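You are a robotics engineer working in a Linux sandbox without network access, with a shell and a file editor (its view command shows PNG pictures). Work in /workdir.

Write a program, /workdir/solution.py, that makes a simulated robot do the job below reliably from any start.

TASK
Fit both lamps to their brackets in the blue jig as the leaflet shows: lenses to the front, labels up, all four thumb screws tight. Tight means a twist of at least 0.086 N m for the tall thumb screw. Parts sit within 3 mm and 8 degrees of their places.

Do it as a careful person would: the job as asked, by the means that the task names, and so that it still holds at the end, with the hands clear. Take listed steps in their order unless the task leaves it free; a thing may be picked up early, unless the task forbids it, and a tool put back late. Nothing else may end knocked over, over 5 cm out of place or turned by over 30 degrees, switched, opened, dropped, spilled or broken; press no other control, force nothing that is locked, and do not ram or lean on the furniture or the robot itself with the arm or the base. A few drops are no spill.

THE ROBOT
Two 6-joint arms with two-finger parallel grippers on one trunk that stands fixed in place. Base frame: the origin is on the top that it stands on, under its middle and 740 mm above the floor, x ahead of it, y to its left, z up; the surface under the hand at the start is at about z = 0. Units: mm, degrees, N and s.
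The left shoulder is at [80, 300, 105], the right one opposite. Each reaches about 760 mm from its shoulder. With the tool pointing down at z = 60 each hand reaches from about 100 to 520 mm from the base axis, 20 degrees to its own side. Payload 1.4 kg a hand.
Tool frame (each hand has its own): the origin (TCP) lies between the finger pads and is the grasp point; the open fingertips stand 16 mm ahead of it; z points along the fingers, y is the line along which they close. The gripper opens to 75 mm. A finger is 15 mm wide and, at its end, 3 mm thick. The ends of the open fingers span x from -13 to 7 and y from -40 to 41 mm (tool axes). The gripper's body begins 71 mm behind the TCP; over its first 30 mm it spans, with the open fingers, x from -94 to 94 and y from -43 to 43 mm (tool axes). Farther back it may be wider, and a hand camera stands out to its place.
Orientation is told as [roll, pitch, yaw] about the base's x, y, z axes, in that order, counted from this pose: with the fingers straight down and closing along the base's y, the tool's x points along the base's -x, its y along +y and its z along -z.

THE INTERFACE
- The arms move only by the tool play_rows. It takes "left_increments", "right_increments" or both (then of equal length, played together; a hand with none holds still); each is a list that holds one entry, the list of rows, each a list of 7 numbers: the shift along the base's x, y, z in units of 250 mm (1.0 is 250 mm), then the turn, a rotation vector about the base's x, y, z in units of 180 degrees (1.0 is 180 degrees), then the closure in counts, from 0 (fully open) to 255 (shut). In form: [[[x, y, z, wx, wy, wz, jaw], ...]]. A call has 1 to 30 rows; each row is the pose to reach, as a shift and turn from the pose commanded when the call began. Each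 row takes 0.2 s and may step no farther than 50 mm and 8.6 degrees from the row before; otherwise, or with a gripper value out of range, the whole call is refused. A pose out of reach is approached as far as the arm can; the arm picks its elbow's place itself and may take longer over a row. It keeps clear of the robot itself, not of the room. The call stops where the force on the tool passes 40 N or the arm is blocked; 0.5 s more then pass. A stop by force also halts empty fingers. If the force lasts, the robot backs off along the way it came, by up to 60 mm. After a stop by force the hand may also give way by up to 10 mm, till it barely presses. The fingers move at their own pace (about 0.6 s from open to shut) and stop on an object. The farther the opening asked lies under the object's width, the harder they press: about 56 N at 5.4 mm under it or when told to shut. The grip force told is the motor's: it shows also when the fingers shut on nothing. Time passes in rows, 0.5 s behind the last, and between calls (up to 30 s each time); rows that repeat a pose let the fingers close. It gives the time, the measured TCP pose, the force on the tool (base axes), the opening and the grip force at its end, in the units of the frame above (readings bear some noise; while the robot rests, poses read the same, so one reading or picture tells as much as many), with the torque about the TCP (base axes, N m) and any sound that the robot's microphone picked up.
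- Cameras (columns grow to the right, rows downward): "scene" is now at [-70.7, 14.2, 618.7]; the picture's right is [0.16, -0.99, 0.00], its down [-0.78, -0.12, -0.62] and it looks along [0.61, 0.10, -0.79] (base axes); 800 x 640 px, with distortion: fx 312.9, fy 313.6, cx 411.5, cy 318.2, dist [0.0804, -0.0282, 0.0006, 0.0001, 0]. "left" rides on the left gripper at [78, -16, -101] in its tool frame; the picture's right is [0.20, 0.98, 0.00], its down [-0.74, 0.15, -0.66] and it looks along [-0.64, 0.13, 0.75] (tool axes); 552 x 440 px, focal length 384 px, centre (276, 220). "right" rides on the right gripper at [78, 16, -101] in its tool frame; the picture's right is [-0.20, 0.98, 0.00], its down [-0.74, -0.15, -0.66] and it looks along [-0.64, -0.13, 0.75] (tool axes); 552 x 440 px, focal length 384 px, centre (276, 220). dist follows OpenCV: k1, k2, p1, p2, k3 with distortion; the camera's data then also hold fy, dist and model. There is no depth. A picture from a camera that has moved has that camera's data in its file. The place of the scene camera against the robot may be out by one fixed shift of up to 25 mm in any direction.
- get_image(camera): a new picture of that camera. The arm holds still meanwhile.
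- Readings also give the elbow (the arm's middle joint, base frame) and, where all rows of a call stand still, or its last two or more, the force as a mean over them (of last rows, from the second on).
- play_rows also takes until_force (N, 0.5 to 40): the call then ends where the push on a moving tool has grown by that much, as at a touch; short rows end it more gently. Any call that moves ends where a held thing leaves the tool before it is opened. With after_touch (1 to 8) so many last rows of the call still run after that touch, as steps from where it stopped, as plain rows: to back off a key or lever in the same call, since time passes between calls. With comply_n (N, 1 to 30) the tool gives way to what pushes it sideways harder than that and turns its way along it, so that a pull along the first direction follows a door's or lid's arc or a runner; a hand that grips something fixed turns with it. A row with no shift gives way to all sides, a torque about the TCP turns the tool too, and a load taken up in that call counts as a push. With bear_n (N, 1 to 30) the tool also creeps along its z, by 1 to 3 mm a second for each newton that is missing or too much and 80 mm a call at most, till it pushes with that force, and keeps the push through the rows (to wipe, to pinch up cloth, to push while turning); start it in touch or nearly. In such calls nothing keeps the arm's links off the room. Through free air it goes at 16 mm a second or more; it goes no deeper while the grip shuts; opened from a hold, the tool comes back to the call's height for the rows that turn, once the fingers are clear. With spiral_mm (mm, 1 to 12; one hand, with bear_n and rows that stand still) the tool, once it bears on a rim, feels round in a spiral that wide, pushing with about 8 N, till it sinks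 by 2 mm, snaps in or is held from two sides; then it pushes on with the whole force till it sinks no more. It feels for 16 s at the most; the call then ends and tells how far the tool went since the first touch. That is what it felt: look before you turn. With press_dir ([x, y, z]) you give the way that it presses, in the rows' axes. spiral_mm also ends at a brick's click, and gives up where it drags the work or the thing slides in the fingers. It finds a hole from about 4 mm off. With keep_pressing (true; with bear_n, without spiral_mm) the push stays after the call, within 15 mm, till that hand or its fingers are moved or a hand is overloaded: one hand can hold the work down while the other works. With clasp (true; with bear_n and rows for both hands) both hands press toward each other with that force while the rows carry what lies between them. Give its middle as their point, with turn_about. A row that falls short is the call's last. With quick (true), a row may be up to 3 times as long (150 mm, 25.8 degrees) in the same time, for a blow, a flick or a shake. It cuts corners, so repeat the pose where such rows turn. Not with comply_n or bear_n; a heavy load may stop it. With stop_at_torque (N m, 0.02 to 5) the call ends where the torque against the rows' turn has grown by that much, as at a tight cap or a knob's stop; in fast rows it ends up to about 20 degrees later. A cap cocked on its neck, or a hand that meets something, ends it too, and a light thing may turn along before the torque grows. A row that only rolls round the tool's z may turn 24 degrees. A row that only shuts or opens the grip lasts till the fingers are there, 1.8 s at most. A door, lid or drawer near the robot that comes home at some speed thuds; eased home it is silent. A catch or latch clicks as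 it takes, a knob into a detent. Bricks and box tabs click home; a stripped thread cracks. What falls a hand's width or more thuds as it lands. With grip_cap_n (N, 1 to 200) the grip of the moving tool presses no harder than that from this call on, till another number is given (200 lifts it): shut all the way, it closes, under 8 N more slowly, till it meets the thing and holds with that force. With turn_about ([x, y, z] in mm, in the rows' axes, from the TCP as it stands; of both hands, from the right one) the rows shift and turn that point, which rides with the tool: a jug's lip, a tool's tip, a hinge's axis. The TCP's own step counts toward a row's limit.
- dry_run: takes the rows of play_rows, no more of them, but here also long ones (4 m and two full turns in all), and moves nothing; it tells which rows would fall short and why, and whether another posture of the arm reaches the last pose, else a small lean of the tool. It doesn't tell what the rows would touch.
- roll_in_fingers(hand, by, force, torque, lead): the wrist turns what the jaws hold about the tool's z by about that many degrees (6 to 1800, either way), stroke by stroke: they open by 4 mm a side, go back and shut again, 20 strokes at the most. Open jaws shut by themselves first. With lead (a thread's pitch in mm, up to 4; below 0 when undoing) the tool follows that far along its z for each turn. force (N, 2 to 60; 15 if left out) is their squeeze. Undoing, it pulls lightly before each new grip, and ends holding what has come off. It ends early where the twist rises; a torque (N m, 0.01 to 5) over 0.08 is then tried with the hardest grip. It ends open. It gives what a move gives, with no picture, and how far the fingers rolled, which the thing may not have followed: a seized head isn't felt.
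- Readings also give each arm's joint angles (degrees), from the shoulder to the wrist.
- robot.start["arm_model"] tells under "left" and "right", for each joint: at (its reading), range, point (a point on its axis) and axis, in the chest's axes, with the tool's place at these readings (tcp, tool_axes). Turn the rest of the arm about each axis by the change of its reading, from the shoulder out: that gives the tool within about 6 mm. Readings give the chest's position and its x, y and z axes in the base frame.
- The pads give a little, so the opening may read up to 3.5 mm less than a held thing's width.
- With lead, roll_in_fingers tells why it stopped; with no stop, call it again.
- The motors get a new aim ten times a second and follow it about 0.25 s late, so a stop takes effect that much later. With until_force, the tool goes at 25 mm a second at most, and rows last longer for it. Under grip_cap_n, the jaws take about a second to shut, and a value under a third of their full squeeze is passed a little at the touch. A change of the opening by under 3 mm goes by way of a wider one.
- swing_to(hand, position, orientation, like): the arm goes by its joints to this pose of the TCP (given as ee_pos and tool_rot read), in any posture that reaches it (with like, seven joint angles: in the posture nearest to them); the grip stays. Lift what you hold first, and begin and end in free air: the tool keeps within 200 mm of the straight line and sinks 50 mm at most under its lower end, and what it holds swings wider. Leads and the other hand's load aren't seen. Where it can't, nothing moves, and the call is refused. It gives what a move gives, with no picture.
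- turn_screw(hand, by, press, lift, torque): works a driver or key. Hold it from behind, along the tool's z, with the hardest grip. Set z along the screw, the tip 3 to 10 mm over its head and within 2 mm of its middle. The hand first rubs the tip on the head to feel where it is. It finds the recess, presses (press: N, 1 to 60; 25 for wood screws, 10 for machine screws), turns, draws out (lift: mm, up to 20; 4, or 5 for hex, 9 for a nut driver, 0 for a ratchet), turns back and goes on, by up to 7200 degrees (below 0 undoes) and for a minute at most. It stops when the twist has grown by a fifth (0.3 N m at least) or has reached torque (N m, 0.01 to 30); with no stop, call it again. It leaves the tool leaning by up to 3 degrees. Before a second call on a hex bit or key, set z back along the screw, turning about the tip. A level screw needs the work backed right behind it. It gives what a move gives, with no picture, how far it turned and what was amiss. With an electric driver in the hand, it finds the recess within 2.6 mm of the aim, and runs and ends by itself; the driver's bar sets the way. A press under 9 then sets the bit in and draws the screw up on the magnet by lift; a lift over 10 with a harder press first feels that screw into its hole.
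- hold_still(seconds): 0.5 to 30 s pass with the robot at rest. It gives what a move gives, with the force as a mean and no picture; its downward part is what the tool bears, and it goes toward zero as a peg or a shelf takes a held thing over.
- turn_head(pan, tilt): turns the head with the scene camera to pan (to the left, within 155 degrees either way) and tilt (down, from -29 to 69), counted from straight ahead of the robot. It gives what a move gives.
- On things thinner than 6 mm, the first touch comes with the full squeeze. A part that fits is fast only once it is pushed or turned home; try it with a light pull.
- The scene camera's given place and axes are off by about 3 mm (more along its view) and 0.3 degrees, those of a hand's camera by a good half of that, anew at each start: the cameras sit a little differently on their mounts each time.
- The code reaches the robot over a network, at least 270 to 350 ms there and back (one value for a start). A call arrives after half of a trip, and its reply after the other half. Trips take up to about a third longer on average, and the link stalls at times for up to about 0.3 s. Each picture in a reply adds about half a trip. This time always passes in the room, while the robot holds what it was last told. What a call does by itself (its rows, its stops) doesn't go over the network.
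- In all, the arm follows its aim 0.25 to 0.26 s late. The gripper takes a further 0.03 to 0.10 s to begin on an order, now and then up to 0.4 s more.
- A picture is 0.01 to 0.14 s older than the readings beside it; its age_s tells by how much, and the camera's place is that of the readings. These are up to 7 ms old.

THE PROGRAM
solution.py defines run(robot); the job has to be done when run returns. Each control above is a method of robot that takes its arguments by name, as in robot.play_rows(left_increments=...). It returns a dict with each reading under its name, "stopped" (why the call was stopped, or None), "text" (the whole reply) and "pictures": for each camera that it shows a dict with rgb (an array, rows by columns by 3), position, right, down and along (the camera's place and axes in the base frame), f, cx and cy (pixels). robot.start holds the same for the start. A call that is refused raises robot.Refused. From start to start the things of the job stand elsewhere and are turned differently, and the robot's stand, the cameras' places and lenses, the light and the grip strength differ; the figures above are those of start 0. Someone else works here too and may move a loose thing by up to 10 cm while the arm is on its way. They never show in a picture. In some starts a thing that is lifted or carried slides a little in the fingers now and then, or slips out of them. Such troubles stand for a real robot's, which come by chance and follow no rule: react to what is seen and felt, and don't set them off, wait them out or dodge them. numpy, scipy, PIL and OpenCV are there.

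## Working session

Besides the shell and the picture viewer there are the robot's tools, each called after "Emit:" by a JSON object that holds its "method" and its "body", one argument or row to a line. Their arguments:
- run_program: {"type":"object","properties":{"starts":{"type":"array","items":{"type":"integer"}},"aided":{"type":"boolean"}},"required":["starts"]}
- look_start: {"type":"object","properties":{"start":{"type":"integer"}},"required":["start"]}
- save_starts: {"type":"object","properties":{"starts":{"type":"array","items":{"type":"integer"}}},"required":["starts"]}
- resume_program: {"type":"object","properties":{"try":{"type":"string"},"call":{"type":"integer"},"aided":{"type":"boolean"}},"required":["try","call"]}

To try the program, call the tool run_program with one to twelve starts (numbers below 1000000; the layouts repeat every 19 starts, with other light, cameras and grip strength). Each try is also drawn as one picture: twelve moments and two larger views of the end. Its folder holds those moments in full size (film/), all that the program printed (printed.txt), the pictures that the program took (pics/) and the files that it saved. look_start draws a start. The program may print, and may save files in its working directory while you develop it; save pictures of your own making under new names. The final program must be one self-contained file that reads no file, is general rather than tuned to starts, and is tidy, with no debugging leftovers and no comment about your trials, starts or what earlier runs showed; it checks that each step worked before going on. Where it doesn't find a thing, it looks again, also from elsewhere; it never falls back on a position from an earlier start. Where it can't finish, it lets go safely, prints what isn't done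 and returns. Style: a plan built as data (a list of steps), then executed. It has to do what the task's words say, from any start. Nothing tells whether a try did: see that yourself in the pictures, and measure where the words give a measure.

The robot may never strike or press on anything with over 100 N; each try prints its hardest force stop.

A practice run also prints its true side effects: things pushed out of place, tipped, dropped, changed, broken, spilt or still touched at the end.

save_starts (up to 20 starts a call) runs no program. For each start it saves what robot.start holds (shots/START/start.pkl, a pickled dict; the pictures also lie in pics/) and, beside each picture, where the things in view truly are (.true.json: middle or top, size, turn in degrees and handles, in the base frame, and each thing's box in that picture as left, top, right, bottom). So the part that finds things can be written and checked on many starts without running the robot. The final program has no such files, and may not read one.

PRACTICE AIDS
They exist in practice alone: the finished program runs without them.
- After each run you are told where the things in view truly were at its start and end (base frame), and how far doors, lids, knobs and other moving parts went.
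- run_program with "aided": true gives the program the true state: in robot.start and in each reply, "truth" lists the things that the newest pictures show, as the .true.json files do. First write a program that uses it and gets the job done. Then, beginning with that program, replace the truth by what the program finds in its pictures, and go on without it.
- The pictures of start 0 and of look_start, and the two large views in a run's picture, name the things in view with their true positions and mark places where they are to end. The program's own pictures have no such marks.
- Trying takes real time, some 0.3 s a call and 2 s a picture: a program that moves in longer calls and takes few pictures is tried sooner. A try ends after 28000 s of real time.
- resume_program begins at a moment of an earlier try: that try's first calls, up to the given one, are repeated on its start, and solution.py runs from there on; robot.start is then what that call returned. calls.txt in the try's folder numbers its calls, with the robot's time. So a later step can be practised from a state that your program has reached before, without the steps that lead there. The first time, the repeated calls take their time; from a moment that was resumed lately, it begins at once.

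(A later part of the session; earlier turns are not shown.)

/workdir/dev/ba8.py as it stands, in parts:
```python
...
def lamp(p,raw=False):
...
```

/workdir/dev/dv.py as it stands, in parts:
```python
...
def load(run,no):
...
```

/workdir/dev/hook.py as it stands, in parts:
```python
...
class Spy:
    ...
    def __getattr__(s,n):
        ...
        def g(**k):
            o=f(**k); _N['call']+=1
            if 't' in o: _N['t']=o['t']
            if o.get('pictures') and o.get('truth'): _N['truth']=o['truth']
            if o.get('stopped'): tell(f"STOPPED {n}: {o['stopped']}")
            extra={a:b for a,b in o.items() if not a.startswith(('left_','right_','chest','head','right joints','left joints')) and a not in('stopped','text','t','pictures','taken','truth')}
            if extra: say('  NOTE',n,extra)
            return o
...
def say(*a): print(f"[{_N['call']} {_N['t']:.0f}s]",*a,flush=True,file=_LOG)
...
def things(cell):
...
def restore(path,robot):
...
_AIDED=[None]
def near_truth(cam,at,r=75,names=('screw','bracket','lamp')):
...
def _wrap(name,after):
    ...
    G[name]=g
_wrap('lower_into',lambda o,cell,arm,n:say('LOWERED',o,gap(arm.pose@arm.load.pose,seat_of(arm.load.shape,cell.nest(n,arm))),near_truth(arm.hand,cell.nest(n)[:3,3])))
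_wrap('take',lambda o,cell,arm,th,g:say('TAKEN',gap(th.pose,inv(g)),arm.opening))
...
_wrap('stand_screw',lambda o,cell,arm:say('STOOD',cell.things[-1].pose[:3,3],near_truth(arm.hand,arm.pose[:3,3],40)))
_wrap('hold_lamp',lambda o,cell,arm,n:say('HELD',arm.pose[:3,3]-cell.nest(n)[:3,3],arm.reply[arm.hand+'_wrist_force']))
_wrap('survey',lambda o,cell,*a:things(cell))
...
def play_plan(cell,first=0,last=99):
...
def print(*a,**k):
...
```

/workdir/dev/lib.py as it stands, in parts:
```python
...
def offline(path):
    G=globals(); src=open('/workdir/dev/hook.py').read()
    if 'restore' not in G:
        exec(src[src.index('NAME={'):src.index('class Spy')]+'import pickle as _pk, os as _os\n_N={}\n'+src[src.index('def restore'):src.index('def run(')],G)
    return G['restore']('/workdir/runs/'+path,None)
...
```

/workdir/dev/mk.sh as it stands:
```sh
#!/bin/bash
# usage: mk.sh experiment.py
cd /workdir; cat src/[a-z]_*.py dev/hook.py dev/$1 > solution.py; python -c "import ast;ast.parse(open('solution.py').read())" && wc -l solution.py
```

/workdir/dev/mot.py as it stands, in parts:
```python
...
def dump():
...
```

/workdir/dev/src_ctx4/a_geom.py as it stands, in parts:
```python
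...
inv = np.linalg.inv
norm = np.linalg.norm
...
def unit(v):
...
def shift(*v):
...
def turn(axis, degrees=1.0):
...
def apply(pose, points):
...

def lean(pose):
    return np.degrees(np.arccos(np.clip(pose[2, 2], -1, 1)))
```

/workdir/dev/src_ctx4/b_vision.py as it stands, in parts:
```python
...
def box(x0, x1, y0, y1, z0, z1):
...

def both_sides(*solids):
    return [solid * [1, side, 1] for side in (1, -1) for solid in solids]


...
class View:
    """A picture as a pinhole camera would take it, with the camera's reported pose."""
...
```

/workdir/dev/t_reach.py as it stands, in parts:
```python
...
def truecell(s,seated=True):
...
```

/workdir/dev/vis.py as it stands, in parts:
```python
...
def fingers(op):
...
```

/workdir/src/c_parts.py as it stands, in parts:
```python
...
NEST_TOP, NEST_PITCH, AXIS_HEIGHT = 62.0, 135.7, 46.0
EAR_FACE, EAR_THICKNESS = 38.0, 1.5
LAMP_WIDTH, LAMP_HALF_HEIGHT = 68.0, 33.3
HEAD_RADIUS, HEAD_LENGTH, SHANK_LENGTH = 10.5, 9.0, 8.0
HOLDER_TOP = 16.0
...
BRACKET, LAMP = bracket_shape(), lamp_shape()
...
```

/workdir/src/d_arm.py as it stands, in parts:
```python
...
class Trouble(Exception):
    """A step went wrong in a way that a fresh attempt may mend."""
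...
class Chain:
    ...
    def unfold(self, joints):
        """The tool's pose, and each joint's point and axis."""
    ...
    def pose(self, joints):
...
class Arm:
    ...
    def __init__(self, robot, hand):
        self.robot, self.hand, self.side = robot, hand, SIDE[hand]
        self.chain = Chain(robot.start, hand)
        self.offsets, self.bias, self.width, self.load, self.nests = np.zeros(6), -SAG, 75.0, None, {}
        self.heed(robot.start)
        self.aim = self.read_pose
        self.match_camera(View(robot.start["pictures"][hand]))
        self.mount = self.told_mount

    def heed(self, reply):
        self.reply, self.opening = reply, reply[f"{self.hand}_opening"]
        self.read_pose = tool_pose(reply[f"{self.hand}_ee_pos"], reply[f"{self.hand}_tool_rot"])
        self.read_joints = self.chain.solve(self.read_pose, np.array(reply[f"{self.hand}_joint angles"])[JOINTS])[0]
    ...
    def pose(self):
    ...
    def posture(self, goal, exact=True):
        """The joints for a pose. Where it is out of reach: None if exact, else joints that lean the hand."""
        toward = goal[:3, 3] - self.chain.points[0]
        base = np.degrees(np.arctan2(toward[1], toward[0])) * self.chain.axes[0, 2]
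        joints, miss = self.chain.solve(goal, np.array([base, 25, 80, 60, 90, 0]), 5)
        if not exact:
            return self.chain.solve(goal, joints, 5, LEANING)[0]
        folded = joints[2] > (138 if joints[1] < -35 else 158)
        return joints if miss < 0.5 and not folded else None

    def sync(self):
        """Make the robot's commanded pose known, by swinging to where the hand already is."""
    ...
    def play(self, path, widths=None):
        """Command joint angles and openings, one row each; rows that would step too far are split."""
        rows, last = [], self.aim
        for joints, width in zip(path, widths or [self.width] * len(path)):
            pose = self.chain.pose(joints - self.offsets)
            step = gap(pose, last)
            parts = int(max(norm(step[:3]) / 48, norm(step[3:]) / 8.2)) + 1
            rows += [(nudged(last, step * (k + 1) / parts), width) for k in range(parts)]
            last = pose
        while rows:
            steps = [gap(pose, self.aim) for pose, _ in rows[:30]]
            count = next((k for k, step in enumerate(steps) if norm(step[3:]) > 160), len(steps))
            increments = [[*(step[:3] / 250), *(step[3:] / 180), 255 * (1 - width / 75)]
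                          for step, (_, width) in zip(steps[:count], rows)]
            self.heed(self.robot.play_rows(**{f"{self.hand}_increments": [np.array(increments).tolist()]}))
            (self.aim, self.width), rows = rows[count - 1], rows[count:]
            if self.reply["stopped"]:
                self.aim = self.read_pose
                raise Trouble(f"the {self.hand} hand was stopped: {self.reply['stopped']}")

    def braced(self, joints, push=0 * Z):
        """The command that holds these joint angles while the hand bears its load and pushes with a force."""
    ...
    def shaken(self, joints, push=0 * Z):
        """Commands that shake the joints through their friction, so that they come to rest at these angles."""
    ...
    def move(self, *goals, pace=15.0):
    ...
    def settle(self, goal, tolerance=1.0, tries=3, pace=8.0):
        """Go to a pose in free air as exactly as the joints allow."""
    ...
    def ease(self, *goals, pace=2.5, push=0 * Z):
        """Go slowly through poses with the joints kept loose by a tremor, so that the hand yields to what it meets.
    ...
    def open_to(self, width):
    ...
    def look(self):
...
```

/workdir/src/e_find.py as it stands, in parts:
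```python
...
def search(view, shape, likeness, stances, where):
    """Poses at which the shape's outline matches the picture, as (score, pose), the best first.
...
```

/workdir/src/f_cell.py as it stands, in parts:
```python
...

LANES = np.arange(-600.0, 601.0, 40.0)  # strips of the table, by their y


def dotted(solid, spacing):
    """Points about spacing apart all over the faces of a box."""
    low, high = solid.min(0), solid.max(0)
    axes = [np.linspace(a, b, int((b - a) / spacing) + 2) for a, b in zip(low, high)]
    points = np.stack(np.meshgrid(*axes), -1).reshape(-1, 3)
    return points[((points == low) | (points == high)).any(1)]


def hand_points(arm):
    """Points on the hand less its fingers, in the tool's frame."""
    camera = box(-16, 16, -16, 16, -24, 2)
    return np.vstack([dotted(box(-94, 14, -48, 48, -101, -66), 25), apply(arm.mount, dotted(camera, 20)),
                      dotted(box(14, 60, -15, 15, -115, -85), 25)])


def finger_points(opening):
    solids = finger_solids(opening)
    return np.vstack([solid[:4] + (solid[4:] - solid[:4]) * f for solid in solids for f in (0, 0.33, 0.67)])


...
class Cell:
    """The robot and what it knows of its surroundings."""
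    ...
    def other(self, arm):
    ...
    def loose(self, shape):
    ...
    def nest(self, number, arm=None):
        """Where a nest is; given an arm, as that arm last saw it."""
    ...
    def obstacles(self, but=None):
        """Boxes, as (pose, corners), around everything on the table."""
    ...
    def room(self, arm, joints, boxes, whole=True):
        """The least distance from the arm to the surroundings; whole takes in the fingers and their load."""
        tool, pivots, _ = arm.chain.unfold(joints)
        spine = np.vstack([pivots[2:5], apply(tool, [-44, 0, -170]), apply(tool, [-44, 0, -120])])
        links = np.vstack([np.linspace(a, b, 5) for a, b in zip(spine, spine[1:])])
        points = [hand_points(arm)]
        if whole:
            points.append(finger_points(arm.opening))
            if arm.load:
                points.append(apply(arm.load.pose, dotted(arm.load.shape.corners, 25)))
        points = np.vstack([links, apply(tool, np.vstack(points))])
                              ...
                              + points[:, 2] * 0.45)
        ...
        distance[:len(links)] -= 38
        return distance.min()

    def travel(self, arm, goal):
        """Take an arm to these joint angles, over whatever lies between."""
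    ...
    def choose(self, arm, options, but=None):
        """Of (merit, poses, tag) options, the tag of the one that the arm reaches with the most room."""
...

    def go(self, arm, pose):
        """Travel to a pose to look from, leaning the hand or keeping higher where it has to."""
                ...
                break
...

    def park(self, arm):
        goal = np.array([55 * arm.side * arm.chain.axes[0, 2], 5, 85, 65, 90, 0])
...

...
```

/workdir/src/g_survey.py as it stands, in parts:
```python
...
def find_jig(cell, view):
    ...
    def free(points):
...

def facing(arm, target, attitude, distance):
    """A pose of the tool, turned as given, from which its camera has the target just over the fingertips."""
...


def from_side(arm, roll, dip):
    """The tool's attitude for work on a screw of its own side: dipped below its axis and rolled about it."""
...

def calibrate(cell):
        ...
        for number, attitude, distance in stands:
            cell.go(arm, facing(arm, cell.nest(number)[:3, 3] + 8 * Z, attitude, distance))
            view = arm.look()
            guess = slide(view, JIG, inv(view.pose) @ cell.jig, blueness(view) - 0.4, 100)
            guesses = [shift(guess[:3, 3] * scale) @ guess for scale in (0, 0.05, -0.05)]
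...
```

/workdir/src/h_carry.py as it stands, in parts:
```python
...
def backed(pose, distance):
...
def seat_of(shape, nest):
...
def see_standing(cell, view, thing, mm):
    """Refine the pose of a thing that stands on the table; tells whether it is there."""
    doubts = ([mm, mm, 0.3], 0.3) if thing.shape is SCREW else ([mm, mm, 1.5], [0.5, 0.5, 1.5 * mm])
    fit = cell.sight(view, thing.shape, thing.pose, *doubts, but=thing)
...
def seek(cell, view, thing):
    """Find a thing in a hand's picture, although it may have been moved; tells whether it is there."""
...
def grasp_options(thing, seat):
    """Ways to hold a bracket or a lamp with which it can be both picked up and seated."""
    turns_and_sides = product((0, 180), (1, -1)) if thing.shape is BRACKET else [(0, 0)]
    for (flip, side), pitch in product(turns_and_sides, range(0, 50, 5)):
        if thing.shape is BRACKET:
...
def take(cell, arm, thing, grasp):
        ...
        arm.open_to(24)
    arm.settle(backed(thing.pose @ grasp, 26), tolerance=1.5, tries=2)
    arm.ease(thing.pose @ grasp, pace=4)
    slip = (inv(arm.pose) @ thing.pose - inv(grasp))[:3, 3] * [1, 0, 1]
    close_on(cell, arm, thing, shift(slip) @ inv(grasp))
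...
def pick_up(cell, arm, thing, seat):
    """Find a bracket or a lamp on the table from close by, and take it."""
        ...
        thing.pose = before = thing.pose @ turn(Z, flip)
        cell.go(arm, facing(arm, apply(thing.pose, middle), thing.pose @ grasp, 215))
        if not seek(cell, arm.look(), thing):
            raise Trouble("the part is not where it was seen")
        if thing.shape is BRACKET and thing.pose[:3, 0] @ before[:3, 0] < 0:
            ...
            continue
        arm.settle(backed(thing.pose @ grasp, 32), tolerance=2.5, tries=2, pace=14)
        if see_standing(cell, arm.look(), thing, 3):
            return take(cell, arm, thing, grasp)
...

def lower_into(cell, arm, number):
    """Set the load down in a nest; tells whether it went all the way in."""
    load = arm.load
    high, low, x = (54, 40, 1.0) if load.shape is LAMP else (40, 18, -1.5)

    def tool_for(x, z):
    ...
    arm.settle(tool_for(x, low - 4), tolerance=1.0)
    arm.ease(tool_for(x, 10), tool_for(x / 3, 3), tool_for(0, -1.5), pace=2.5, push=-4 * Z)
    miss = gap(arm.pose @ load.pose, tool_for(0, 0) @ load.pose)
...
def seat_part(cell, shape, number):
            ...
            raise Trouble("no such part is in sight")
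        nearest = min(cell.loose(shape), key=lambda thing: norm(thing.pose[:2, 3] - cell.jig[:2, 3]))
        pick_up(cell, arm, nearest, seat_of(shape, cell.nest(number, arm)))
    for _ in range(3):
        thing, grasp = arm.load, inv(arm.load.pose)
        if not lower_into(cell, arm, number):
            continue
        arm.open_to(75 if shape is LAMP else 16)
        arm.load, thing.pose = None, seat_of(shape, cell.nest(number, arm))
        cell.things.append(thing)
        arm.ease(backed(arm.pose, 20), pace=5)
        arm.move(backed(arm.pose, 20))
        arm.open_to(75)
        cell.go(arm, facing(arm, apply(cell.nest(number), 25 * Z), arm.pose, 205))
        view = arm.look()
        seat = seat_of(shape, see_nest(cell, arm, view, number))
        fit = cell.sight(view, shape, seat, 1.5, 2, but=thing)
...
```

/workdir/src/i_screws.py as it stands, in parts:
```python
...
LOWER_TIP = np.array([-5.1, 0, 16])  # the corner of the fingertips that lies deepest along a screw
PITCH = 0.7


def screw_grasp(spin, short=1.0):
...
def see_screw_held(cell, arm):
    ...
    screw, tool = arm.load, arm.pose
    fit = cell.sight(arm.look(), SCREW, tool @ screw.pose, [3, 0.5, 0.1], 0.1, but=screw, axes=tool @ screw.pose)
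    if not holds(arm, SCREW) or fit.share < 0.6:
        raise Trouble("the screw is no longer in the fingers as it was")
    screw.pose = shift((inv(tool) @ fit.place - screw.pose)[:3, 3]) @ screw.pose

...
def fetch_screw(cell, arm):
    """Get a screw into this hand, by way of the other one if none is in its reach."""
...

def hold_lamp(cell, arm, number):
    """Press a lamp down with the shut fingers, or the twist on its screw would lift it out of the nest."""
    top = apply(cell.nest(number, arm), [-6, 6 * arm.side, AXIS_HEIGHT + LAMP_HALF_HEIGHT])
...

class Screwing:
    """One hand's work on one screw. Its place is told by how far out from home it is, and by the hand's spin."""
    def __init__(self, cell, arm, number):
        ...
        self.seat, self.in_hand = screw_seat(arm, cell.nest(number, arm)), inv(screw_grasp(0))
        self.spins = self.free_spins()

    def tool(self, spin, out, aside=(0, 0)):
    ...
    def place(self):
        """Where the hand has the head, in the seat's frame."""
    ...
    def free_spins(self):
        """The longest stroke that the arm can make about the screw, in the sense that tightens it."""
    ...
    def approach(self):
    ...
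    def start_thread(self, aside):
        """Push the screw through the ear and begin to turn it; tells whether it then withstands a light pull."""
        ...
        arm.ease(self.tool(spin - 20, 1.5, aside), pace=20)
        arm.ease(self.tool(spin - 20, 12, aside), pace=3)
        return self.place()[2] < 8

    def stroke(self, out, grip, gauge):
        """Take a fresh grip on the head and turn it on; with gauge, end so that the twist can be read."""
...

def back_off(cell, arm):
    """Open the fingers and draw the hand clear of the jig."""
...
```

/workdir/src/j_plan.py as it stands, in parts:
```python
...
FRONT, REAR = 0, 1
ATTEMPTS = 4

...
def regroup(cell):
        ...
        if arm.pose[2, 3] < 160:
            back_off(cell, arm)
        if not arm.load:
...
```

Emit:
{"method": "run_program", "body": {
  "starts": [0]
}}

```text
start 0: the program ran to its end; ended at 173 s after 427 calls; force stops 0; side effects: none; picture: runs/026_start0/film.png
truly, at the start (base frame, mm): steel lamp bracket middle [269.0, 204.0, 28.0], turned 89.0 degrees; taped spot lamp middle [413.0, 151.0, 33.0], turned -68.0 degrees; steel lamp bracket middle [202.0, 192.0, 28.0], turned -62.0 degrees; taped spot lamp middle [409.0, 263.0, 33.0], turned -115.0 degrees; tall thumb screw middle [250.0, -267.0, 17.0], turned -76.0 degrees; tall thumb screw middle [237.0, -218.0, 17.0], turned -76.0 degrees; tall thumb screw middle [225.0, -170.0, 17.0], turned -76.0 degrees; tall thumb screw middle [212.0, -121.0, 17.0], turned -76.0 degrees; screw holder middle [231.0, -194.0, 8.0], turned -76.0 degrees; leaflet middle [611.0, 16.0, 133.0], turned -92.0 degrees
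truly, at the end (base frame, mm): steel lamp bracket middle [269.0, 204.0, 28.0], turned 89.0 degrees; taped spot lamp middle [413.0, 151.0, 33.0], turned -68.0 degrees; steel lamp bracket middle [202.0, 192.0, 28.0], turned -62.0 degrees; taped spot lamp middle [409.0, 263.0, 33.0], turned -115.0 degrees; tall thumb screw middle [250.0, -267.0, 17.0], turned -76.0 degrees; tall thumb screw middle [237.0, -218.0, 17.0], turned -76.0 degrees; tall thumb screw middle [225.0, -170.0, 17.0], turned -76.0 degrees; tall thumb screw middle [212.0, -121.0, 17.0], turned -76.0 degrees; scrap tray middle [357.0, -765.0, 18.0], turned -87.0 degrees; leaflet middle [611.0, 16.0, 133.0], turned -92.0 degrees; frosted lens middle [367.0, -920.0, 7.0], turned -90.0 degrees; screw holder middle [231.0, -194.0, 8.0], turned -76.0 degrees
[7 18s] {'every row is in reach': ''}
[7 18s] {'every row is in reach': ''}
[7 18s] {'every row is in reach': ''}
[7 18s] {'every row is in reach': ''}
[7 18s] {'every row is in reach': ''}
[7 18s] {'every row is in reach': ''}
[7 18s] {'every row is in reach': ''}
[7 18s] {'every row is in reach': ''}
```

```bash
cd /workdir/dev; cat > t_self.py <<'E'
from t_reach import *
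import re,collections
out,rq=pickle.load(open('/workdir/runs/026_start0/dry.pkl','rb'))
cell=truecell(0); arm=cell.left
print(collections.Counter(re.sub(r'[\d.]+','N',str(o))[:150] for p,o in out).most_common(6))
good,bad=[],[]
for p,o in out:
    t=str(o); m=re.search(r'row (\d+): ([^;]*)',t)
    if not m: good+=list(p[-14::3])+[p[-1]]; continue
    k=int(m[1])-1
    if 'body' in m[2] or 'arm would' in m[2]: bad.append(p[k]); good+=list(p[max(k-3,0):k])
    else: good+=list(p[max(k-3,0):k])
print(len(good),len(bad))
pickle.dump((good,bad),open('/tmp/self.pkl','wb'))
for q in bad[:40]:
    T,P,A=arm.chain.unfold(q); print(q.round(0),T[:3,3].round(0),'cam',apply(T,[78,-16,-101]).round(0),'wrist',P[4].round(0))
print(arm.chain.points,arm.chain.low,arm.chain.high)
E
python t_self.py
```

```text
[("{'every row is in reach': ''}", 333), ('{\'left hand would fall short\': "row N, N, N, N, N (row N: the arm would meet the robot\'s body; short by N mm and N degrees; no clear posture reaches t', 16), ('{\'left hand would fall short\': "row N, N, N, N, N, N (row N: the arm would meet the robot\'s body; short by N mm and N degrees; no clear posture reache', 12), ('{\'left hand would fall short\': "row N, N, N (row N: the arm would meet the robot\'s body; short by N mm and N degrees; no clear posture reaches the las', 10), ('{\'left hand would fall short\': "row N, N, N, N, N, N, N, N (row N: the arm would meet the robot\'s body; short by N mm and N degrees; no clear posture ', 9), ('{\'left hand would fall short\': "row N, N (row N: the arm would meet the robot\'s body; short by N mm and N degrees; no clear posture reaches the last p', 8)]
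2259 87
[-24. -27. 141.  67.  92. -46.] [145. 380.  56.] cam [ 71. 391. 160.] wrist [229. 377. 218.]
[  8. -25. 144.  63.  89.  13.] [156. 273.  38.] cam [ 85. 251. 143.] wrist [246. 274. 201.]
[-93. -36. 142.  75.  51. -88.] [123. 416.  77.] cam [  1. 390. 108.] wrist [ 51. 454. 234.]
[-49. -37. 146.  41.  94.   7.] [183. 452.  66.] cam [132. 344. 113.] wrist [180. 439. 251.]
[ 76.  19. 105.  59.  74.  71.] [ 57. -30.  47.] cam [  8. -37. 166.] wrist [154. -67. 194.]
[-22. -23. 136.  58.  89.  -6.] [208. 363.  65.] cam [124. 321. 153.] wrist [261. 381. 242.]
[-26. -31. 144.  65.  91. -60.] [150. 387.  49.] cam [ 73. 416. 149.] wrist [217. 375. 217.]
[81. 28. 96. 20. 89. -1.] [ 134. -181.   32.] cam [102. -61.  67.] wrist [ 131. -150.  215.]
[81. 39. 80. 78. 74. 43.] [ 38. -42.  38.] cam [  2. -35. 162.] wrist [ 129. -141.  163.]
[-48. -41. 135.  65.  85. -14.] [158. 404. 109.] cam [ 75. 330. 174.] wrist [166. 419. 294.]
[ 13. -32. 141.  50.  83. -16.] [234. 252.  69.] cam [130. 295. 133.] wrist [249. 255. 254.]
[ 82.  14. 112.  27. 107.  30.] [144. -84.  34.] cam [52. -6. 80.] wrist [117. -82. 217.]
[ 17. -63. 147.  74. 115.  45.] [152. 317.  78.] cam [ 60. 237. 119.] wrist [142. 275. 256.]
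[ 51. -43. 137.  79. 112.  73.] [145. 234.  97.] cam [ 50. 174. 159.] wrist [147. 194. 272.]
[ 77.  -3. 116.  64.  97.  82.] [93. 42. 80.] cam [  5.  21. 172.] wrist [125.   9. 252.]
[-45. -48. 148.  62.  98.  23.] [135. 383.  58.] cam [112. 277. 126.] wrist [155. 395. 242.]
[ -1. -15. 134.  71.  92. -11.] [170. 317.  63.] cam [110. 311. 177.] wrist [281. 305. 212.]
[  1. -51. 137.  62.  59. -35.] [203. 232. 137.] cam [106. 313. 157.] wrist [185. 297. 309.]
[ 18. -49. 138.  67.  94.  10.] [178. 268. 108.] cam [ 64. 265. 167.] wrist [183. 261. 293.]
[ 35. -33. 145.  64.  94.  55.] [144. 213.  49.] cam [ 66. 168. 142.] wrist [200. 203. 222.]
[-23. -44. 133.  66.  86.  -9.] [192. 351. 123.] cam [ 86. 309. 182.] wrist [196. 358. 308.]
[ 60. -61. 145.  75. 108.  39.] [122. 242.  81.] cam [  7. 262. 134.] wrist [105. 222. 263.]
[ 90. -16. 125.  51.  84. -17.] [57. 60. 94.] cam [ 73. 169. 161.] wrist [ 62.  40. 278.]
[ 41. -30. 138.  53.  89.  -2.] [194. 181.  76.] cam [106. 244. 144.] wrist [212. 166. 260.]
[ 13. -48. 145.  70.  69. -56.] [158. 251.  72.] cam [109. 353. 131.] wrist [187. 270. 250.]
[-36. -29. 141.  73.  61. -95.] [182. 337.  58.] cam [109. 430. 109.] wrist [200. 401. 221.]
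[-31. -50. 147.  42. 100.  11.] [213. 417.  93.] cam [137. 315. 117.] wrist [185. 377. 272.]
[-56. -42. 147.  58.  73. -44.] [152. 401.  55.] cam [ 44. 368. 117.] wrist [148. 428. 237.]
[ 36. -45. 141.  77. 121.  72.] [170. 283.  87.] cam [ 89. 193. 131.] wrist [167. 224. 256.]
[-43.  -7. 135.  67.  89.   2.] [145. 375.  44.] cam [122. 329. 162.] wrist [234. 462. 183.]
[ 57. -57. 143.  50.  99.   8.] [170. 165. 124.] cam [ 69. 243. 140.] wrist [124. 202. 300.]
[ 68. -19. 142.  65.  99. -34.] [144. 223.  45.] cam [135. 283. 159.] wrist [135. 115. 194.]
[89. 29. 69. 80. 92. 35.] [ 47. -72. 121.] cam [-15. -14. 218.] wrist [  69. -140.  291.]
[ 33. -50. 152.  30.  88.  -2.] [241. 178.  87.] cam [128. 239.  98.] wrist [188. 217. 261.]
[ 87.  13. 107.  62.  98. -57.] [134.  14.  62.] cam [173.  68. 172.] wrist [ 77. -58. 218.]
[-35. -40. 139.  57.  82. -18.] [198. 384.  93.] cam [ 93. 338. 151.] wrist [198. 396. 278.]
[ 31. -12. 147.  62. 103. -33.] [161. 310.  23.] cam [128. 337. 144.] wrist [229. 198. 152.]
[-26. -51. 142.  44.  85.  -4.] [244. 377. 130.] cam [130. 320. 145.] wrist [185. 361. 306.]
[-76. -48. 141.  76.  66. -61.] [115. 387.  90.] cam [  6. 349. 146.] wrist [ 90. 420. 266.]
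[ 66. -27. 135.  77.  94. -34.] [132. 230.  88.] cam [127. 297. 197.] wrist [134. 132. 244.]
[[ 60.  300.   64.2]
 [ 80.  299.8 105.1]
 [192.4 298.5 344. ]
 [444.4 295.7 352.5]
 [483.1 295.3 278. ]
 [443.2 295.2 243.2]] [-148.  -88.    2.  -88.    2. -118.] [173. 118. 175.  88. 178. 118.]
```

```bash
cd /workdir/dev; cat > t_self2.py <<'E'
from t_reach import *
good,bad=pickle.load(open('/tmp/self.pkl','rb')); cell=truecell(0); arm=cell.left
def seg(p,a,b):
    t=np.clip((p-a)@(b-a)/((b-a)@(b-a)),0,1); return norm(p-a-t[:,None]*(b-a),axis=1).min()
H=np.vstack([hand_points(arm),finger_points(75)])
def feat(q):
    T,P,A=arm.chain.unfold(q); p=apply(T,H); pl=np.vstack([p,P[3:6]])
    return [seg(p,P[0]*[1,1,0],P[0]+[0,0,30]),seg(p,P[1],P[2]),seg(pl,np.array([-40.,0,0]),np.array([-40.,0,600])),seg(pl,np.array([60.,-300,0]),np.array([60.,-300,200]))]
G=np.array([feat(q) for q in good]); B=np.array([feat(q) for q in bad])
best=[]
for r in product(range(30,100,5),range(30,90,5),range(30,130,10),(60,)):
    mb=(B>r).all(1).sum(); mg=(G<r).any(1).sum(); best.append((mb*25+mg,mb,mg,r))
for b in sorted(best)[:6]: print(b)
r=sorted(best)[0][3]
for q,f in zip(bad,B):
    if (f>r).all(): print(q.round(0),f.round(0),arm.chain.pose(q)[:3,3].round(0))
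print(np.percentile(G,[0,1,3],axis=0).round(0))
E
python t_self2.py
```

```text
(np.int64(430), np.int64(8), np.int64(230), (75, 40, 70, 60))
(np.int64(432), np.int64(10), np.int64(182), (70, 40, 70, 60))
(np.int64(438), np.int64(6), np.int64(288), (80, 40, 70, 60))
(np.int64(441), np.int64(9), np.int64(216), (75, 35, 70, 60))
(np.int64(444), np.int64(7), np.int64(269), (80, 30, 70, 60))
(np.int64(447), np.int64(8), np.int64(247), (75, 45, 70, 60))
[81. 28. 96. 20. 89. -1.] [335. 293. 125.  83.] [ 134. -181.   32.]
[ 88.  20. 102.  50.  88. -15.] [222. 182.  71. 173.] [ 81. -42.  30.]
[ 78.  42.  68.  47.  60. -48.] [400. 289. 204.  68.] [ 117. -212.   49.]
[-84. -19. 145.  59.  75.  61.] [ 92.  81. 403. 674.] [154. 417.  38.]
[ 38. -36. 152.  55.  53. -74.] [ 76.  55. 189. 424.] [129. 164.  35.]
[-58. -21. 142.  61.  88.  28.] [ 78.  59. 336. 589.] [144. 387.  39.]
[ 44. -11. 133.  74.  80.  31.] [ 80.  63. 181. 430.] [101. 189.  71.]
[ 82.  21. 107.  66.  90.   1.] [177. 118.  86. 236.] [91. 57. 24.]
[[ 40.  26.   9.  54.]
 [ 60.  35.  53.  89.]
 [ 67.  42.  72. 124.]]
```

```bash
cd /workdir; python - <<'E'
def sub(f,a,b):
    s=open(f).read(); assert s.count(a)==1,(f,a,s.count(a)); open(f,'w').write(s.replace(a,b))
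f='src/d_arm.py'
sub(f,'''        folded = joints[2] > (138 if joints[1] < -35 else 158)
        return joints if miss < 0.5 and not folded else None
''','''        return joints if miss < 0.5 and self.elbow_room(joints) > 0 else None

    def elbow_room(self, joints):
        """How far the hand keeps from the places where it would meet the robot itself."""
        tool, pivots, _ = self.chain.unfold(joints)
        points, foot = apply(tool, self.hull), pivots[0] * [1, 1, 0]
        rods = ((foot, foot + 95 * Z, 76), (pivots[1], pivots[2], 46), (-40 * X, -40 * X + 600 * Z, 90),
                (foot * [1, -1, 0], foot * [1, -1, 0] + 200 * Z, 90))
        return min(distance_to_rod(points, a, b) - radius for a, b, radius in rods)
''')
sub(f,'''        self.mount = self.told_mount

''','''        self.mount = self.told_mount
        self.hull = np.vstack([dotted(box(-94, 14, -48, 48, -101, -66), 25), dotted(box(14, 60, -15, 15, -115, -85), 25),
                               apply(self.mount, dotted(box(-16, 16, -16, 16, -24, 2), 20))])

''')
sub(f,'''            if self.reply["stopped"]:
                self.aim = self.read_pose
                raise Trouble(f"the {self.hand} hand was stopped: {self.reply['stopped']}")
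''','''            why = self.reply["stopped"] or ("the robot's body" in self.reply["text"] and "it would meet the robot")
            if why:
                self.sync()
                raise Trouble(f"the {self.hand} hand was stopped: {why}")
            if "out of reach" in self.reply["text"]:
                rows = [(pose, width) for pose, width in rows]
                self.sync()
''')
sub(f,'''                rows = [(pose, width) for pose, width in rows]
''','')
f='src/f_cell.py'
s=open(f).read(); a=s.index('def dotted'); b=s.index('def finger_points'); dotted=s[a:s.index('def hand_points')]
open(f,'w').write(s[:a]+s[b:])
sub('src/b_vision.py','def both_sides(',dotted+'def both_sides(')
sub('src/a_geom.py','def lean(pose)','''def distance_to_rod(points, a, b):
    along = np.clip((points - a) @ (b - a) / ((b - a) @ (b - a)), 0, 1)
    return norm(points - a - along[:, None] * (b - a), axis=1).min()


def lean(pose)''')
sub(f,"points = [hand_points(arm)]","points = [arm.hull]")
sub(f,"        return distance.min()\n","        return min(distance.min(), arm.elbow_room(joints) + 12)\n")
s=open(f).read(); a=s.index('    def go(self'); b=s.index('    def park(')
open(f,'w').write(s[:a]+'''    def look_at(self, arm, target, attitude, distance):
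        """A hand's picture with the target just over the fingertips, from as near to this attitude as there is room."""
        boxes, options = self.obstacles(), []
        changes = sorted(product((0, 30, -30, 60, -60), (0, 15, -15), (0, 30, 60, 90)),
                         key=lambda change: np.abs(change) @ [0.8, 1.2, 0.4])
        for yaw, pitch, rise in changes:
            pose = turn(Z, yaw) @ attitude @ turn(Y, pitch)
            pose[:3, 3] = target - pose[:3, :3] @ apply(arm.mount, (distance + rise) * GAZE)
            joints = arm.posture(pose, exact=False)
            centred = unit(apply(inv(arm.chain.pose(joints) @ arm.mount), target)) @ GAZE > 0.95
            options.append((min(self.room(arm, joints, boxes), 22) - 50 * (not centred), joints))
            if options[-1][0] >= 22:
                break
        self.travel(arm, max(options, key=lambda option: option[0])[1])
        return arm.look()

'''+s[b:])
sub(f,"by their y\n","by their y\nGAZE = unit(np.array([0, -0.2, 1]))  # the way from a hand's camera to what shows just over the fingertips\n")
f='src/g_survey.py'
s=open(f).read(); a=s.index('def facing('); b=s.index('def from_side(')
open(f,'w').write(s[:a]+s[b:])
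sub(f,'''            cell.go(arm, facing(arm, cell.nest(number)[:3, 3] + 8 * Z, attitude, distance))
            view = arm.look()
''','''            view = cell.look_at(arm, cell.nest(number)[:3, 3] + 8 * Z, attitude, distance)
''')
sub('src/c_parts.py',"= 10.5, 9.0, 8.0","= 10.1, 9.0, 8.0")
f='src/h_carry.py'
sub(f,'''        cell.go(arm, facing(arm, apply(thing.pose, middle), thing.pose @ grasp, 215))
        if not seek(cell, arm.look(), thing):
''','''        if not seek(cell, cell.look_at(arm, apply(thing.pose, middle), thing.pose @ grasp, 215), thing):
''')
sub(f,'''        cell.go(arm, facing(arm, apply(cell.nest(number), 25 * Z), arm.pose, 205))
        view = arm.look()
''','''        view = cell.look_at(arm, apply(cell.nest(number), 25 * Z), arm.pose, 205)
''')
sub(f,"([mm, mm, 0.3], 0.3) if","([mm, mm, 3], 0.3) if")
sub(f,"range(0, 50, 5)):","range(-15, 50, 5)):")
sub(f,'''        arm.settle(backed(thing.pose @ grasp, 32), tolerance=2.5, tries=2, pace=14)
''','''        cell.travel(arm, arm.posture(backed(thing.pose @ grasp, 32), exact=False))
        arm.settle(backed(thing.pose @ grasp, 32), tolerance=2.5, tries=2)
''')
sub(f,'''    arm.settle(backed(thing.pose @ grasp, 26), tolerance=1.5, tries=2)
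    arm.ease(thing.pose @ grasp, pace=4)
    slip =''','''    for _ in range(3):
        arm.settle(backed(thing.pose @ grasp, 26), tolerance=1.2, tries=2)
        arm.ease(shift(-Z) @ thing.pose @ grasp, pace=4)
        if norm((arm.pose - thing.pose @ grasp)[:3, 3]) < 3.5:
            break
        arm.ease(backed(thing.pose @ grasp, 32), pace=6)
        if not see_standing(cell, arm.look(), thing, 4):
            raise Trouble("the part is not where it was seen")
    else:
        raise Trouble("the fingers do not get around the part")
    slip =''')
sub(f,'''def lower_into(cell, arm, number):
    """Set the load down in a nest; tells whether it went all the way in."""
    load = arm.load
    high, low, x = (54, 40, 1.0) if load.shape is LAMP else (40, 18, -1.5)
''','''def lower_into(cell, arm, number, x):
    """Set the load down in a nest, coming from x and along its rear wall; tells whether it went all the way in."""
    load = arm.load
    high, low, to_wall = (54, 40, 0.5) if load.shape is LAMP else (40, 22, 2.5)
''')
sub(f,"arm.ease(tool_for(x, 10), tool_for(x / 3, 3), tool_for(0, -1.5), pace=2.5, push=-4 * Z)","arm.ease(tool_for(x, 10), tool_for(to_wall, 6), tool_for(0.5, -1.5), pace=2.5, push=-4 * Z)")
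sub(f,'''        nearest = min(cell.loose(shape), key=lambda thing: norm(thing.pose[:2, 3] - cell.jig[:2, 3]))
        pick_up(cell, arm, nearest, seat_of(shape, cell.nest(number, arm)))
    for _ in range(3):
''','''        thing = max(cell.loose(shape), key=lambda thing: min(norm(thing.pose[:2, 3] - arm.chain.points[0, :2]), 230)
                    - 0.1 * norm(thing.pose[:2, 3] - cell.jig[:2, 3]))
        pick_up(cell, arm, thing, seat_of(shape, cell.nest(number, arm)))
    for x in (0, -1.5, 1.5):
''')
sub(f,"lower_into(cell, arm, number):\n            continue","lower_into(cell, arm, number, x):\n            continue")
f='src/i_screws.py'
sub(f,"[3, 0.5, 0.1], 0.1,","[3, 0.5, 1.0], 0.1,")
sub(f,"screw.pose = shift((inv(tool) @ fit.place - screw.pose)[:3, 3]) @ screw.pose","screw.pose = screw.pose @ shift((inv(tool @ screw.pose) @ fit.place)[:3, 3] * [1, 1, 0])")
sub(f,'''class Screwing:''','''def grip_lamp(cell, arm, number):
    """Hold a lamp by its front and back and press it down, so that it cannot turn along with its screw."""
    tip = cell.nest(number, arm) @ shift(2.7, 7 * arm.side, AXIS_HEIGHT + 10)
    tools = [(dip, tip @ from_side(arm, 0, dip) @ shift(-16 * Z)) for dip in range(28, 54, 4)]
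    tool = cell.choose(arm, [(-0.2 * abs(dip - 42), [tool, backed(tool, 45)], tool) for dip, tool in tools])
    arm.open_to(72)
    arm.settle(backed(tool, 45), tolerance=3, tries=2)
    arm.settle(tool, tolerance=1.2, tries=2)
    arm.open_to(0)
    if abs(arm.opening - LAMP_DEPTH) > 6:
        raise Trouble(f"the {arm.hand} hand did not close on the lamp")
    arm.play(arm.shaken(arm.joints, push=-7 * Z))


class Screwing:''')
sub('src/c_parts.py',"LAMP_WIDTH, LAMP_HALF_HEIGHT = 68.0, 33.3","LAMP_WIDTH, LAMP_DEPTH, LAMP_HALF_HEIGHT = 69.5, 45.0, 33.3")
sub(f,'''        arm.ease(self.tool(spin - 20, 12, aside), pace=3)
        return self.place()[2] < 8
''','''        arm.ease(self.tool(spin - 20, 13, aside), pace=3)
        return self.place()[2] < 10.5
''')
s=open(f).read(); a=s.index('def back_off(')
s=s[:a].rstrip('\n')+'''

    def run_in(self):
        """Turn the screw most of the way in with a light grip, noting what the twist reads while it runs free."""
        self.arm.move(self.tool(np.median(self.spins) - 20, 4))
        idle = []
        for count in range(int(1300 / self.sweep)):
            self.stroke(3.3 - PITCH * count * self.sweep / 360, 17.5, gauge=0 < count < 4)
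            idle += [self.twist()] if 0 < count < 4 else []
        self.idle_twist = np.mean(idle)

    def tighten(self):
        """Turn on with the full grip till two strokes in a row end with about twice the twist that is asked."""
        last = 0.0
        for _ in range(int(2000 / self.sweep)):
            self.stroke(0.7, 0, gauge=True)
            twist = self.twist() - self.idle_twist
            if min(twist, last) > 1.4 * TIGHT and twist + last > 4 * TIGHT:
                return
            last = twist
        raise Trouble("the screw does not get tight")


def back_off(arm):
    """Draw the hand back along its fingers, which first let go of whatever is not their load."""
    if arm.load is None and 5 < arm.opening < 60:
        arm.play([arm.braced(arm.joints)] * 2)
        arm.open_to(arm.opening + 20)
    arm.ease(backed(arm.pose, 16), pace=4)
    arm.move(backed(arm.pose, 30))


def fit_screw(cell, hand, number):
    """Put a screw through an ear into the lamp and tighten it, while the other hand holds the lamp."""
    arm = cell.arms[hand]
    helper, work = cell.other(arm), Screwing(cell, arm, number)
    if not arm.load:
        fetch_screw(cell, arm)
    work.approach()
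    press_lamp(cell, helper, number)
    if not any(work.start_thread(aside) for aside in [(0, 0), (1, 0), (-1.2, 0), (0, 1.2), (0, -1.2), (2.2, 0)]):
        raise Trouble("the screw does not take in its thread")
    screw, arm.load = arm.load, None
    screw.pose, screw.fitted = work.seat, True
    cell.things.append(screw)
    work.run_in()
    back_off(helper)
    grip_lamp(cell, helper, number)
    work.tighten()
    for each in (arm, helper):
        back_off(each)
        each.open_to(75)


'''
s=s.replace('def hold_lamp(','def press_lamp(').replace('"""Press a lamp down with the shut fingers, or the twist on its screw would lift it out of the nest."""','"""Press a lamp down into its nest with the shut fingers."""')
s=s.replace("        self.spins = self.free_spins()\n","        self.spins, self.idle_twist = self.free_spins(), 0.0\n        self.sweep = self.spins[0] - self.spins[-1]\n")
s=s.replace("PITCH = 0.7\n","PITCH = 0.7\nTIGHT = 0.086  # N m\n")
open(f,'w').write(s)
sub('src/j_plan.py','back_off(cell, arm)','back_off(arm)')
sub('src/j_plan.py','ATTEMPTS = 4','ATTEMPTS = 5')
f='dev/hook.py'
sub(f,"lambda o,cell,arm,n:say('LOWERED',o,","lambda o,cell,arm,n,x:say('LOWERED',o,x,")
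sub(f,"_wrap('hold_lamp',","_wrap('grip_lamp',lambda o,cell,arm,n:say('GRIPPED',arm.pose[:3,3]-cell.nest(n)[:3,3],arm.opening,arm.reply[arm.hand+'_wrist_force'],near_truth(arm.hand,cell.nest(n)[:3,3])))\n_wrap('press_lamp',")
sub(f,"a not in('stopped',","a not in('stops so far','stopped',")
E
cat > dev/t_pick.py <<'E'
from t_reach import *
for s in eval(sys.argv[1]):
    cell=truecell(s,False); arm=cell.left; out=f'{s} '
    for sh in (BRACKET,LAMP):
        for th in cell.loose(sh):
            out+=f' | {th.pose[:2,3].round(0)}'
            for n in (1,0):
                try:
                    flip,g=cell.choose(arm,grasp_options(th,seat_of(sh,cell.nest(n))),but=th); q=arm.posture(th.pose@turn(Z,flip)@g)
                    out+=f' p{180-lean(g):.0f} r{cell.room(arm,q,cell.obstacles(th),False):.0f}'
                except Trouble: out+=' NONE'
    print(out,flush=True)
E
cd dev; export OMP_NUM_THREADS=1 OPENBLAS_NUM_THREADS=1; python t_pick.py "range(0,19,2)" > /tmp/r0 2>&1 & python t_pick.py "range(1,19,2)" > /tmp/r1 2>&1; wait; cat /tmp/r0 /tmp/r1; python - <<'E'
from t_reach import *
for s in range(19):
    r=pickle.load(open(f'/workdir/shots/{s}/start.pkl','rb')); v=View(r['pictures']['scene']); c=Cell.__new__(Cell); find_jig(c,v); print(s,c.jig[:2,3].round(),end='; ')
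E
```

```text
0  | [269. 204.] p15 r37 p15 r37 | [202. 192.] p15 r24 p15 r24 | [407. 149.] p25 r27 p15 r44 | [404. 266.] p25 r68 p15 r77
2  | [198.  -2.] p40 r43 p15 r26 | [171. 203.] p25 r73 p15 r73 | [369. 106.] p40 r38 p30 r60 | [413. 209.] p40 r71 p30 r77
4  | [240. 125.] p15 r50 p15 r48 | [256. 314.] p15 r17 p10 r28 | [431. 144.] p25 r24 p15 r45 | [342. 273.] p25 r59 p15 r72
6  | [204. 114.] p15 r35 p15 r79 | [295. 261.] p15 r68 p15 r68 | [393. 153.] p25 r17 p15 r38 | [427. 305.] p25 r51 p15 r65
8  | [177. 112.] p15 r48 p15 r48 | [216. 238.] NONE p5 r16 | [362. 189.] p25 r50 p15 r73 | [487. 314.] p25 r24 p25 r24
10  | [187. 137.] p15 r52 p15 r52 | [163. 222.] p25 r37 p15 r41 | [382. 177.] p25 r50 p15 r57 | [344. 268.] p25 r66 p15 r73
12  | [236. 268.] p10 r17 p5 r29 | [378. 270.] p20 r55 p15 r65 | [395. 429.] p20 r94 p15 r94
14  | [230. 244.] p15 r43 p15 r43 | [346. 399.] p15 r73 p15 r64 | [440. 257.] p20 r51 p15 r50 | [356. 288.] p20 r62 p15 r71
16  | [270. 173.] p15 r67 p15 r67 | [369. 297.] p15 r54 p15 r54 | [367. 187.] p25 r32 p15 r54 | [457. 302.] p25 r50 p15 r35
18  | [161. 133.] p25 r33 p15 r46 | [139. 244.] NONE NONE | [319. 156.] p35 r27 p25 r51 | [276. 269.] p35 r27 p25 r38
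1  | [174.  80.] p15 r37 p15 r39 | [206. 197.] p15 r71 p15 r27 | [369. 136.] p25 r53 p15 r56 | [381. 249.] p25 r79 p15 r75
3  | [215. 160.] p15 r19 p15 r26 | [284. 314.] p15 r68 p15 r68 | [431. 207.] p25 r52 p15 r58 | [412. 313.] p25 r49 p15 r68
5  | [211. 163.] p15 r60 p15 r60 | [345. 175.] p15 r42 p15 r42 | [439. 206.] p25 r38 p15 r47 | [328. 284.] p25 r60 p15 r78
7  | [280. 137.] p20 r65 p15 r65 | [228. 299.] NONE p5 r26 | [360. 133.] p25 r51 p15 r56 | [353. 230.] p25 r50 p15 r57
9  | [199. 107.] p25 r27 p15 r42 | [310. 244.] p25 r85 p15 r71 | [280. 135.] p35 r49 p25 r61 | [388. 156.] p35 r20 p25 r39
11  | [175. 233.] p15 r44 p15 r44 | [204. 377.] NONE p0 r20 | [381. 262.] p15 r67 p15 r67 | [459. 384.] p15 r28 p15 r28
13  | [280. 270.] p15 r66 p15 r66 | [292. 445.] p15 r64 p15 r64 | [450. 297.] p15 r38 p15 r38 | [388. 425.] p15 r72 p15 r72
15  | [209. 250.] p15 r54 p15 r54 | [210. 357.] NONE p5 r13 | [405. 254.] p20 r58 p15 r61 | [377. 372.] p20 r68 p15 r78
17  | [231. 229.] p15 r38 p15 r38 | [265. 357.] p15 r72 p15 r72 | [413. 287.] p15 r61 p15 r61 | [401. 413.] p15 r79 p15 r79
0 [321.  27.]; 1 [319.  21.]; 2 [319. -68.]; 3 [297.  29.]; 4 [286.  20.]; 5 [319.  31.]; 6 [294.  19.]; 7 [305.  11.]; 8 [315.  23.]; 9 [249. -38.]; 10 [299.  32.]; 11 [287. 131.]; 12 [321. 114.]; 13 [310. 131.]; 14 [315.  84.]; 15 [319.  69.]; 16 [310.  30.]; 17 [293. 127.]; 18 [264. -42.]; 
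```

```bash
cd /workdir; cat >> dev/hook.py <<'E'
def resume(robot,*paths):
    "the checkpoint that matches robot.start"
    def d(p):
        c=restore('/workdir/runs/'+p,robot); t=max(a.reply['t'] for a in c.arms.values())
        return abs(t-robot.start['t'])+0.01*norm(np.array(c.left.reply['left_ee_pos'])-robot.start['left_ee_pos'])
    p=min(paths,key=d); cell=restore('/workdir/runs/'+p,robot); say('resumed',p); _AIDED[0]=True
    for a in cell.arms.values():
        if not hasattr(a,'hull'): a.hull=np.vstack([dotted(box(-94, 14, -48, 48, -101, -66), 25), dotted(box(14, 60, -15, 15, -115, -85), 25),apply(a.mount, dotted(box(-16, 16, -16, 16, -24, 2), 20))])
    return cell
E
cat > dev/res.py <<'E'
def main(robot):
    cell=resume(robot,'025_start0/ck/0154.pkl','025_start2/ck/0146.pkl'); play_plan(cell,6)
E
dev/mk.sh res.py
```

```text
1670 solution.py
```

Emit:
{"method": "resume_program", "body": {
  "try": "025_start2",
  "call": 146,
  "aided": true
}}

```text
start 2: the program ran to its end; ended at 1649 s after 357 calls; force stops 0; side effects: wb lamp0 is still touched; wb screw1r is still touched; picture: runs/027_start2/film.png
truly, at the start (base frame, mm): steel lamp bracket middle [198.0, -2.0, 28.0], turned -76.0 degrees; taped spot lamp middle [375.0, 105.0, 33.0], turned -104.0 degrees; steel lamp bracket middle [171.0, 203.0, 28.0], turned -35.0 degrees; taped spot lamp middle [417.0, 205.0, 33.0], turned -132.0 degrees; tall thumb screw middle [392.0, -382.0, 17.0], turned -60.0 degrees; tall thumb screw middle [367.0, -339.0, 17.0], turned -60.0 degrees; tall thumb screw middle [342.0, -296.0, 17.0], turned -60.0 degrees; tall thumb screw middle [316.0, -252.0, 17.0], turned -60.0 degrees; screw holder middle [354.0, -317.0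, 8.0], turned -60.0 degrees; leaflet middle [597.0, -113.0, 133.0], turned -92.0 degrees
truly, at the end (base frame, mm): steel lamp bracket middle [435.0, -80.0, 90.0], turned -90.0 degrees; taped spot lamp middle [441.0, -81.0, 108.0], turned -90.0 degrees; steel lamp bracket middle [299.0, -80.0, 90.0], turned 90.0 degrees; taped spot lamp middle [305.0, -80.0, 108.0], turned -90.0 degrees; tall thumb screw middle [392.0, -382.0, 17.0], turned -60.0 degrees; tall thumb screw middle [367.0, -339.0, 17.0], turned -60.0 degrees; tall thumb screw middle [342.0, -295.0, 17.0], turned -60.0 degrees; tall thumb screw middle [434.0, -26.0, 112.0], turned 178.0 degrees; leaflet middle [597.0, -113.0, 133.0], turned -92.0 degrees; screw holder middle [355.0, -317.0, 8.0], turned -60.0 degrees
Could not fit and tighten the rear lamp's left screw: the screw does not take in its thread.
Could not fit and tighten the rear lamp's left screw: the screw does not take in its thread.
Could not fit and tighten the rear lamp's left screw: the screw does not take in its thread.
Could not fit and tighten the rear lamp's left screw: the screw does not take in its thread.
Could not fit and tighten the rear lamp's left screw: the screw does not take in its thread.
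[503 1648s] GAVE UP 6
```

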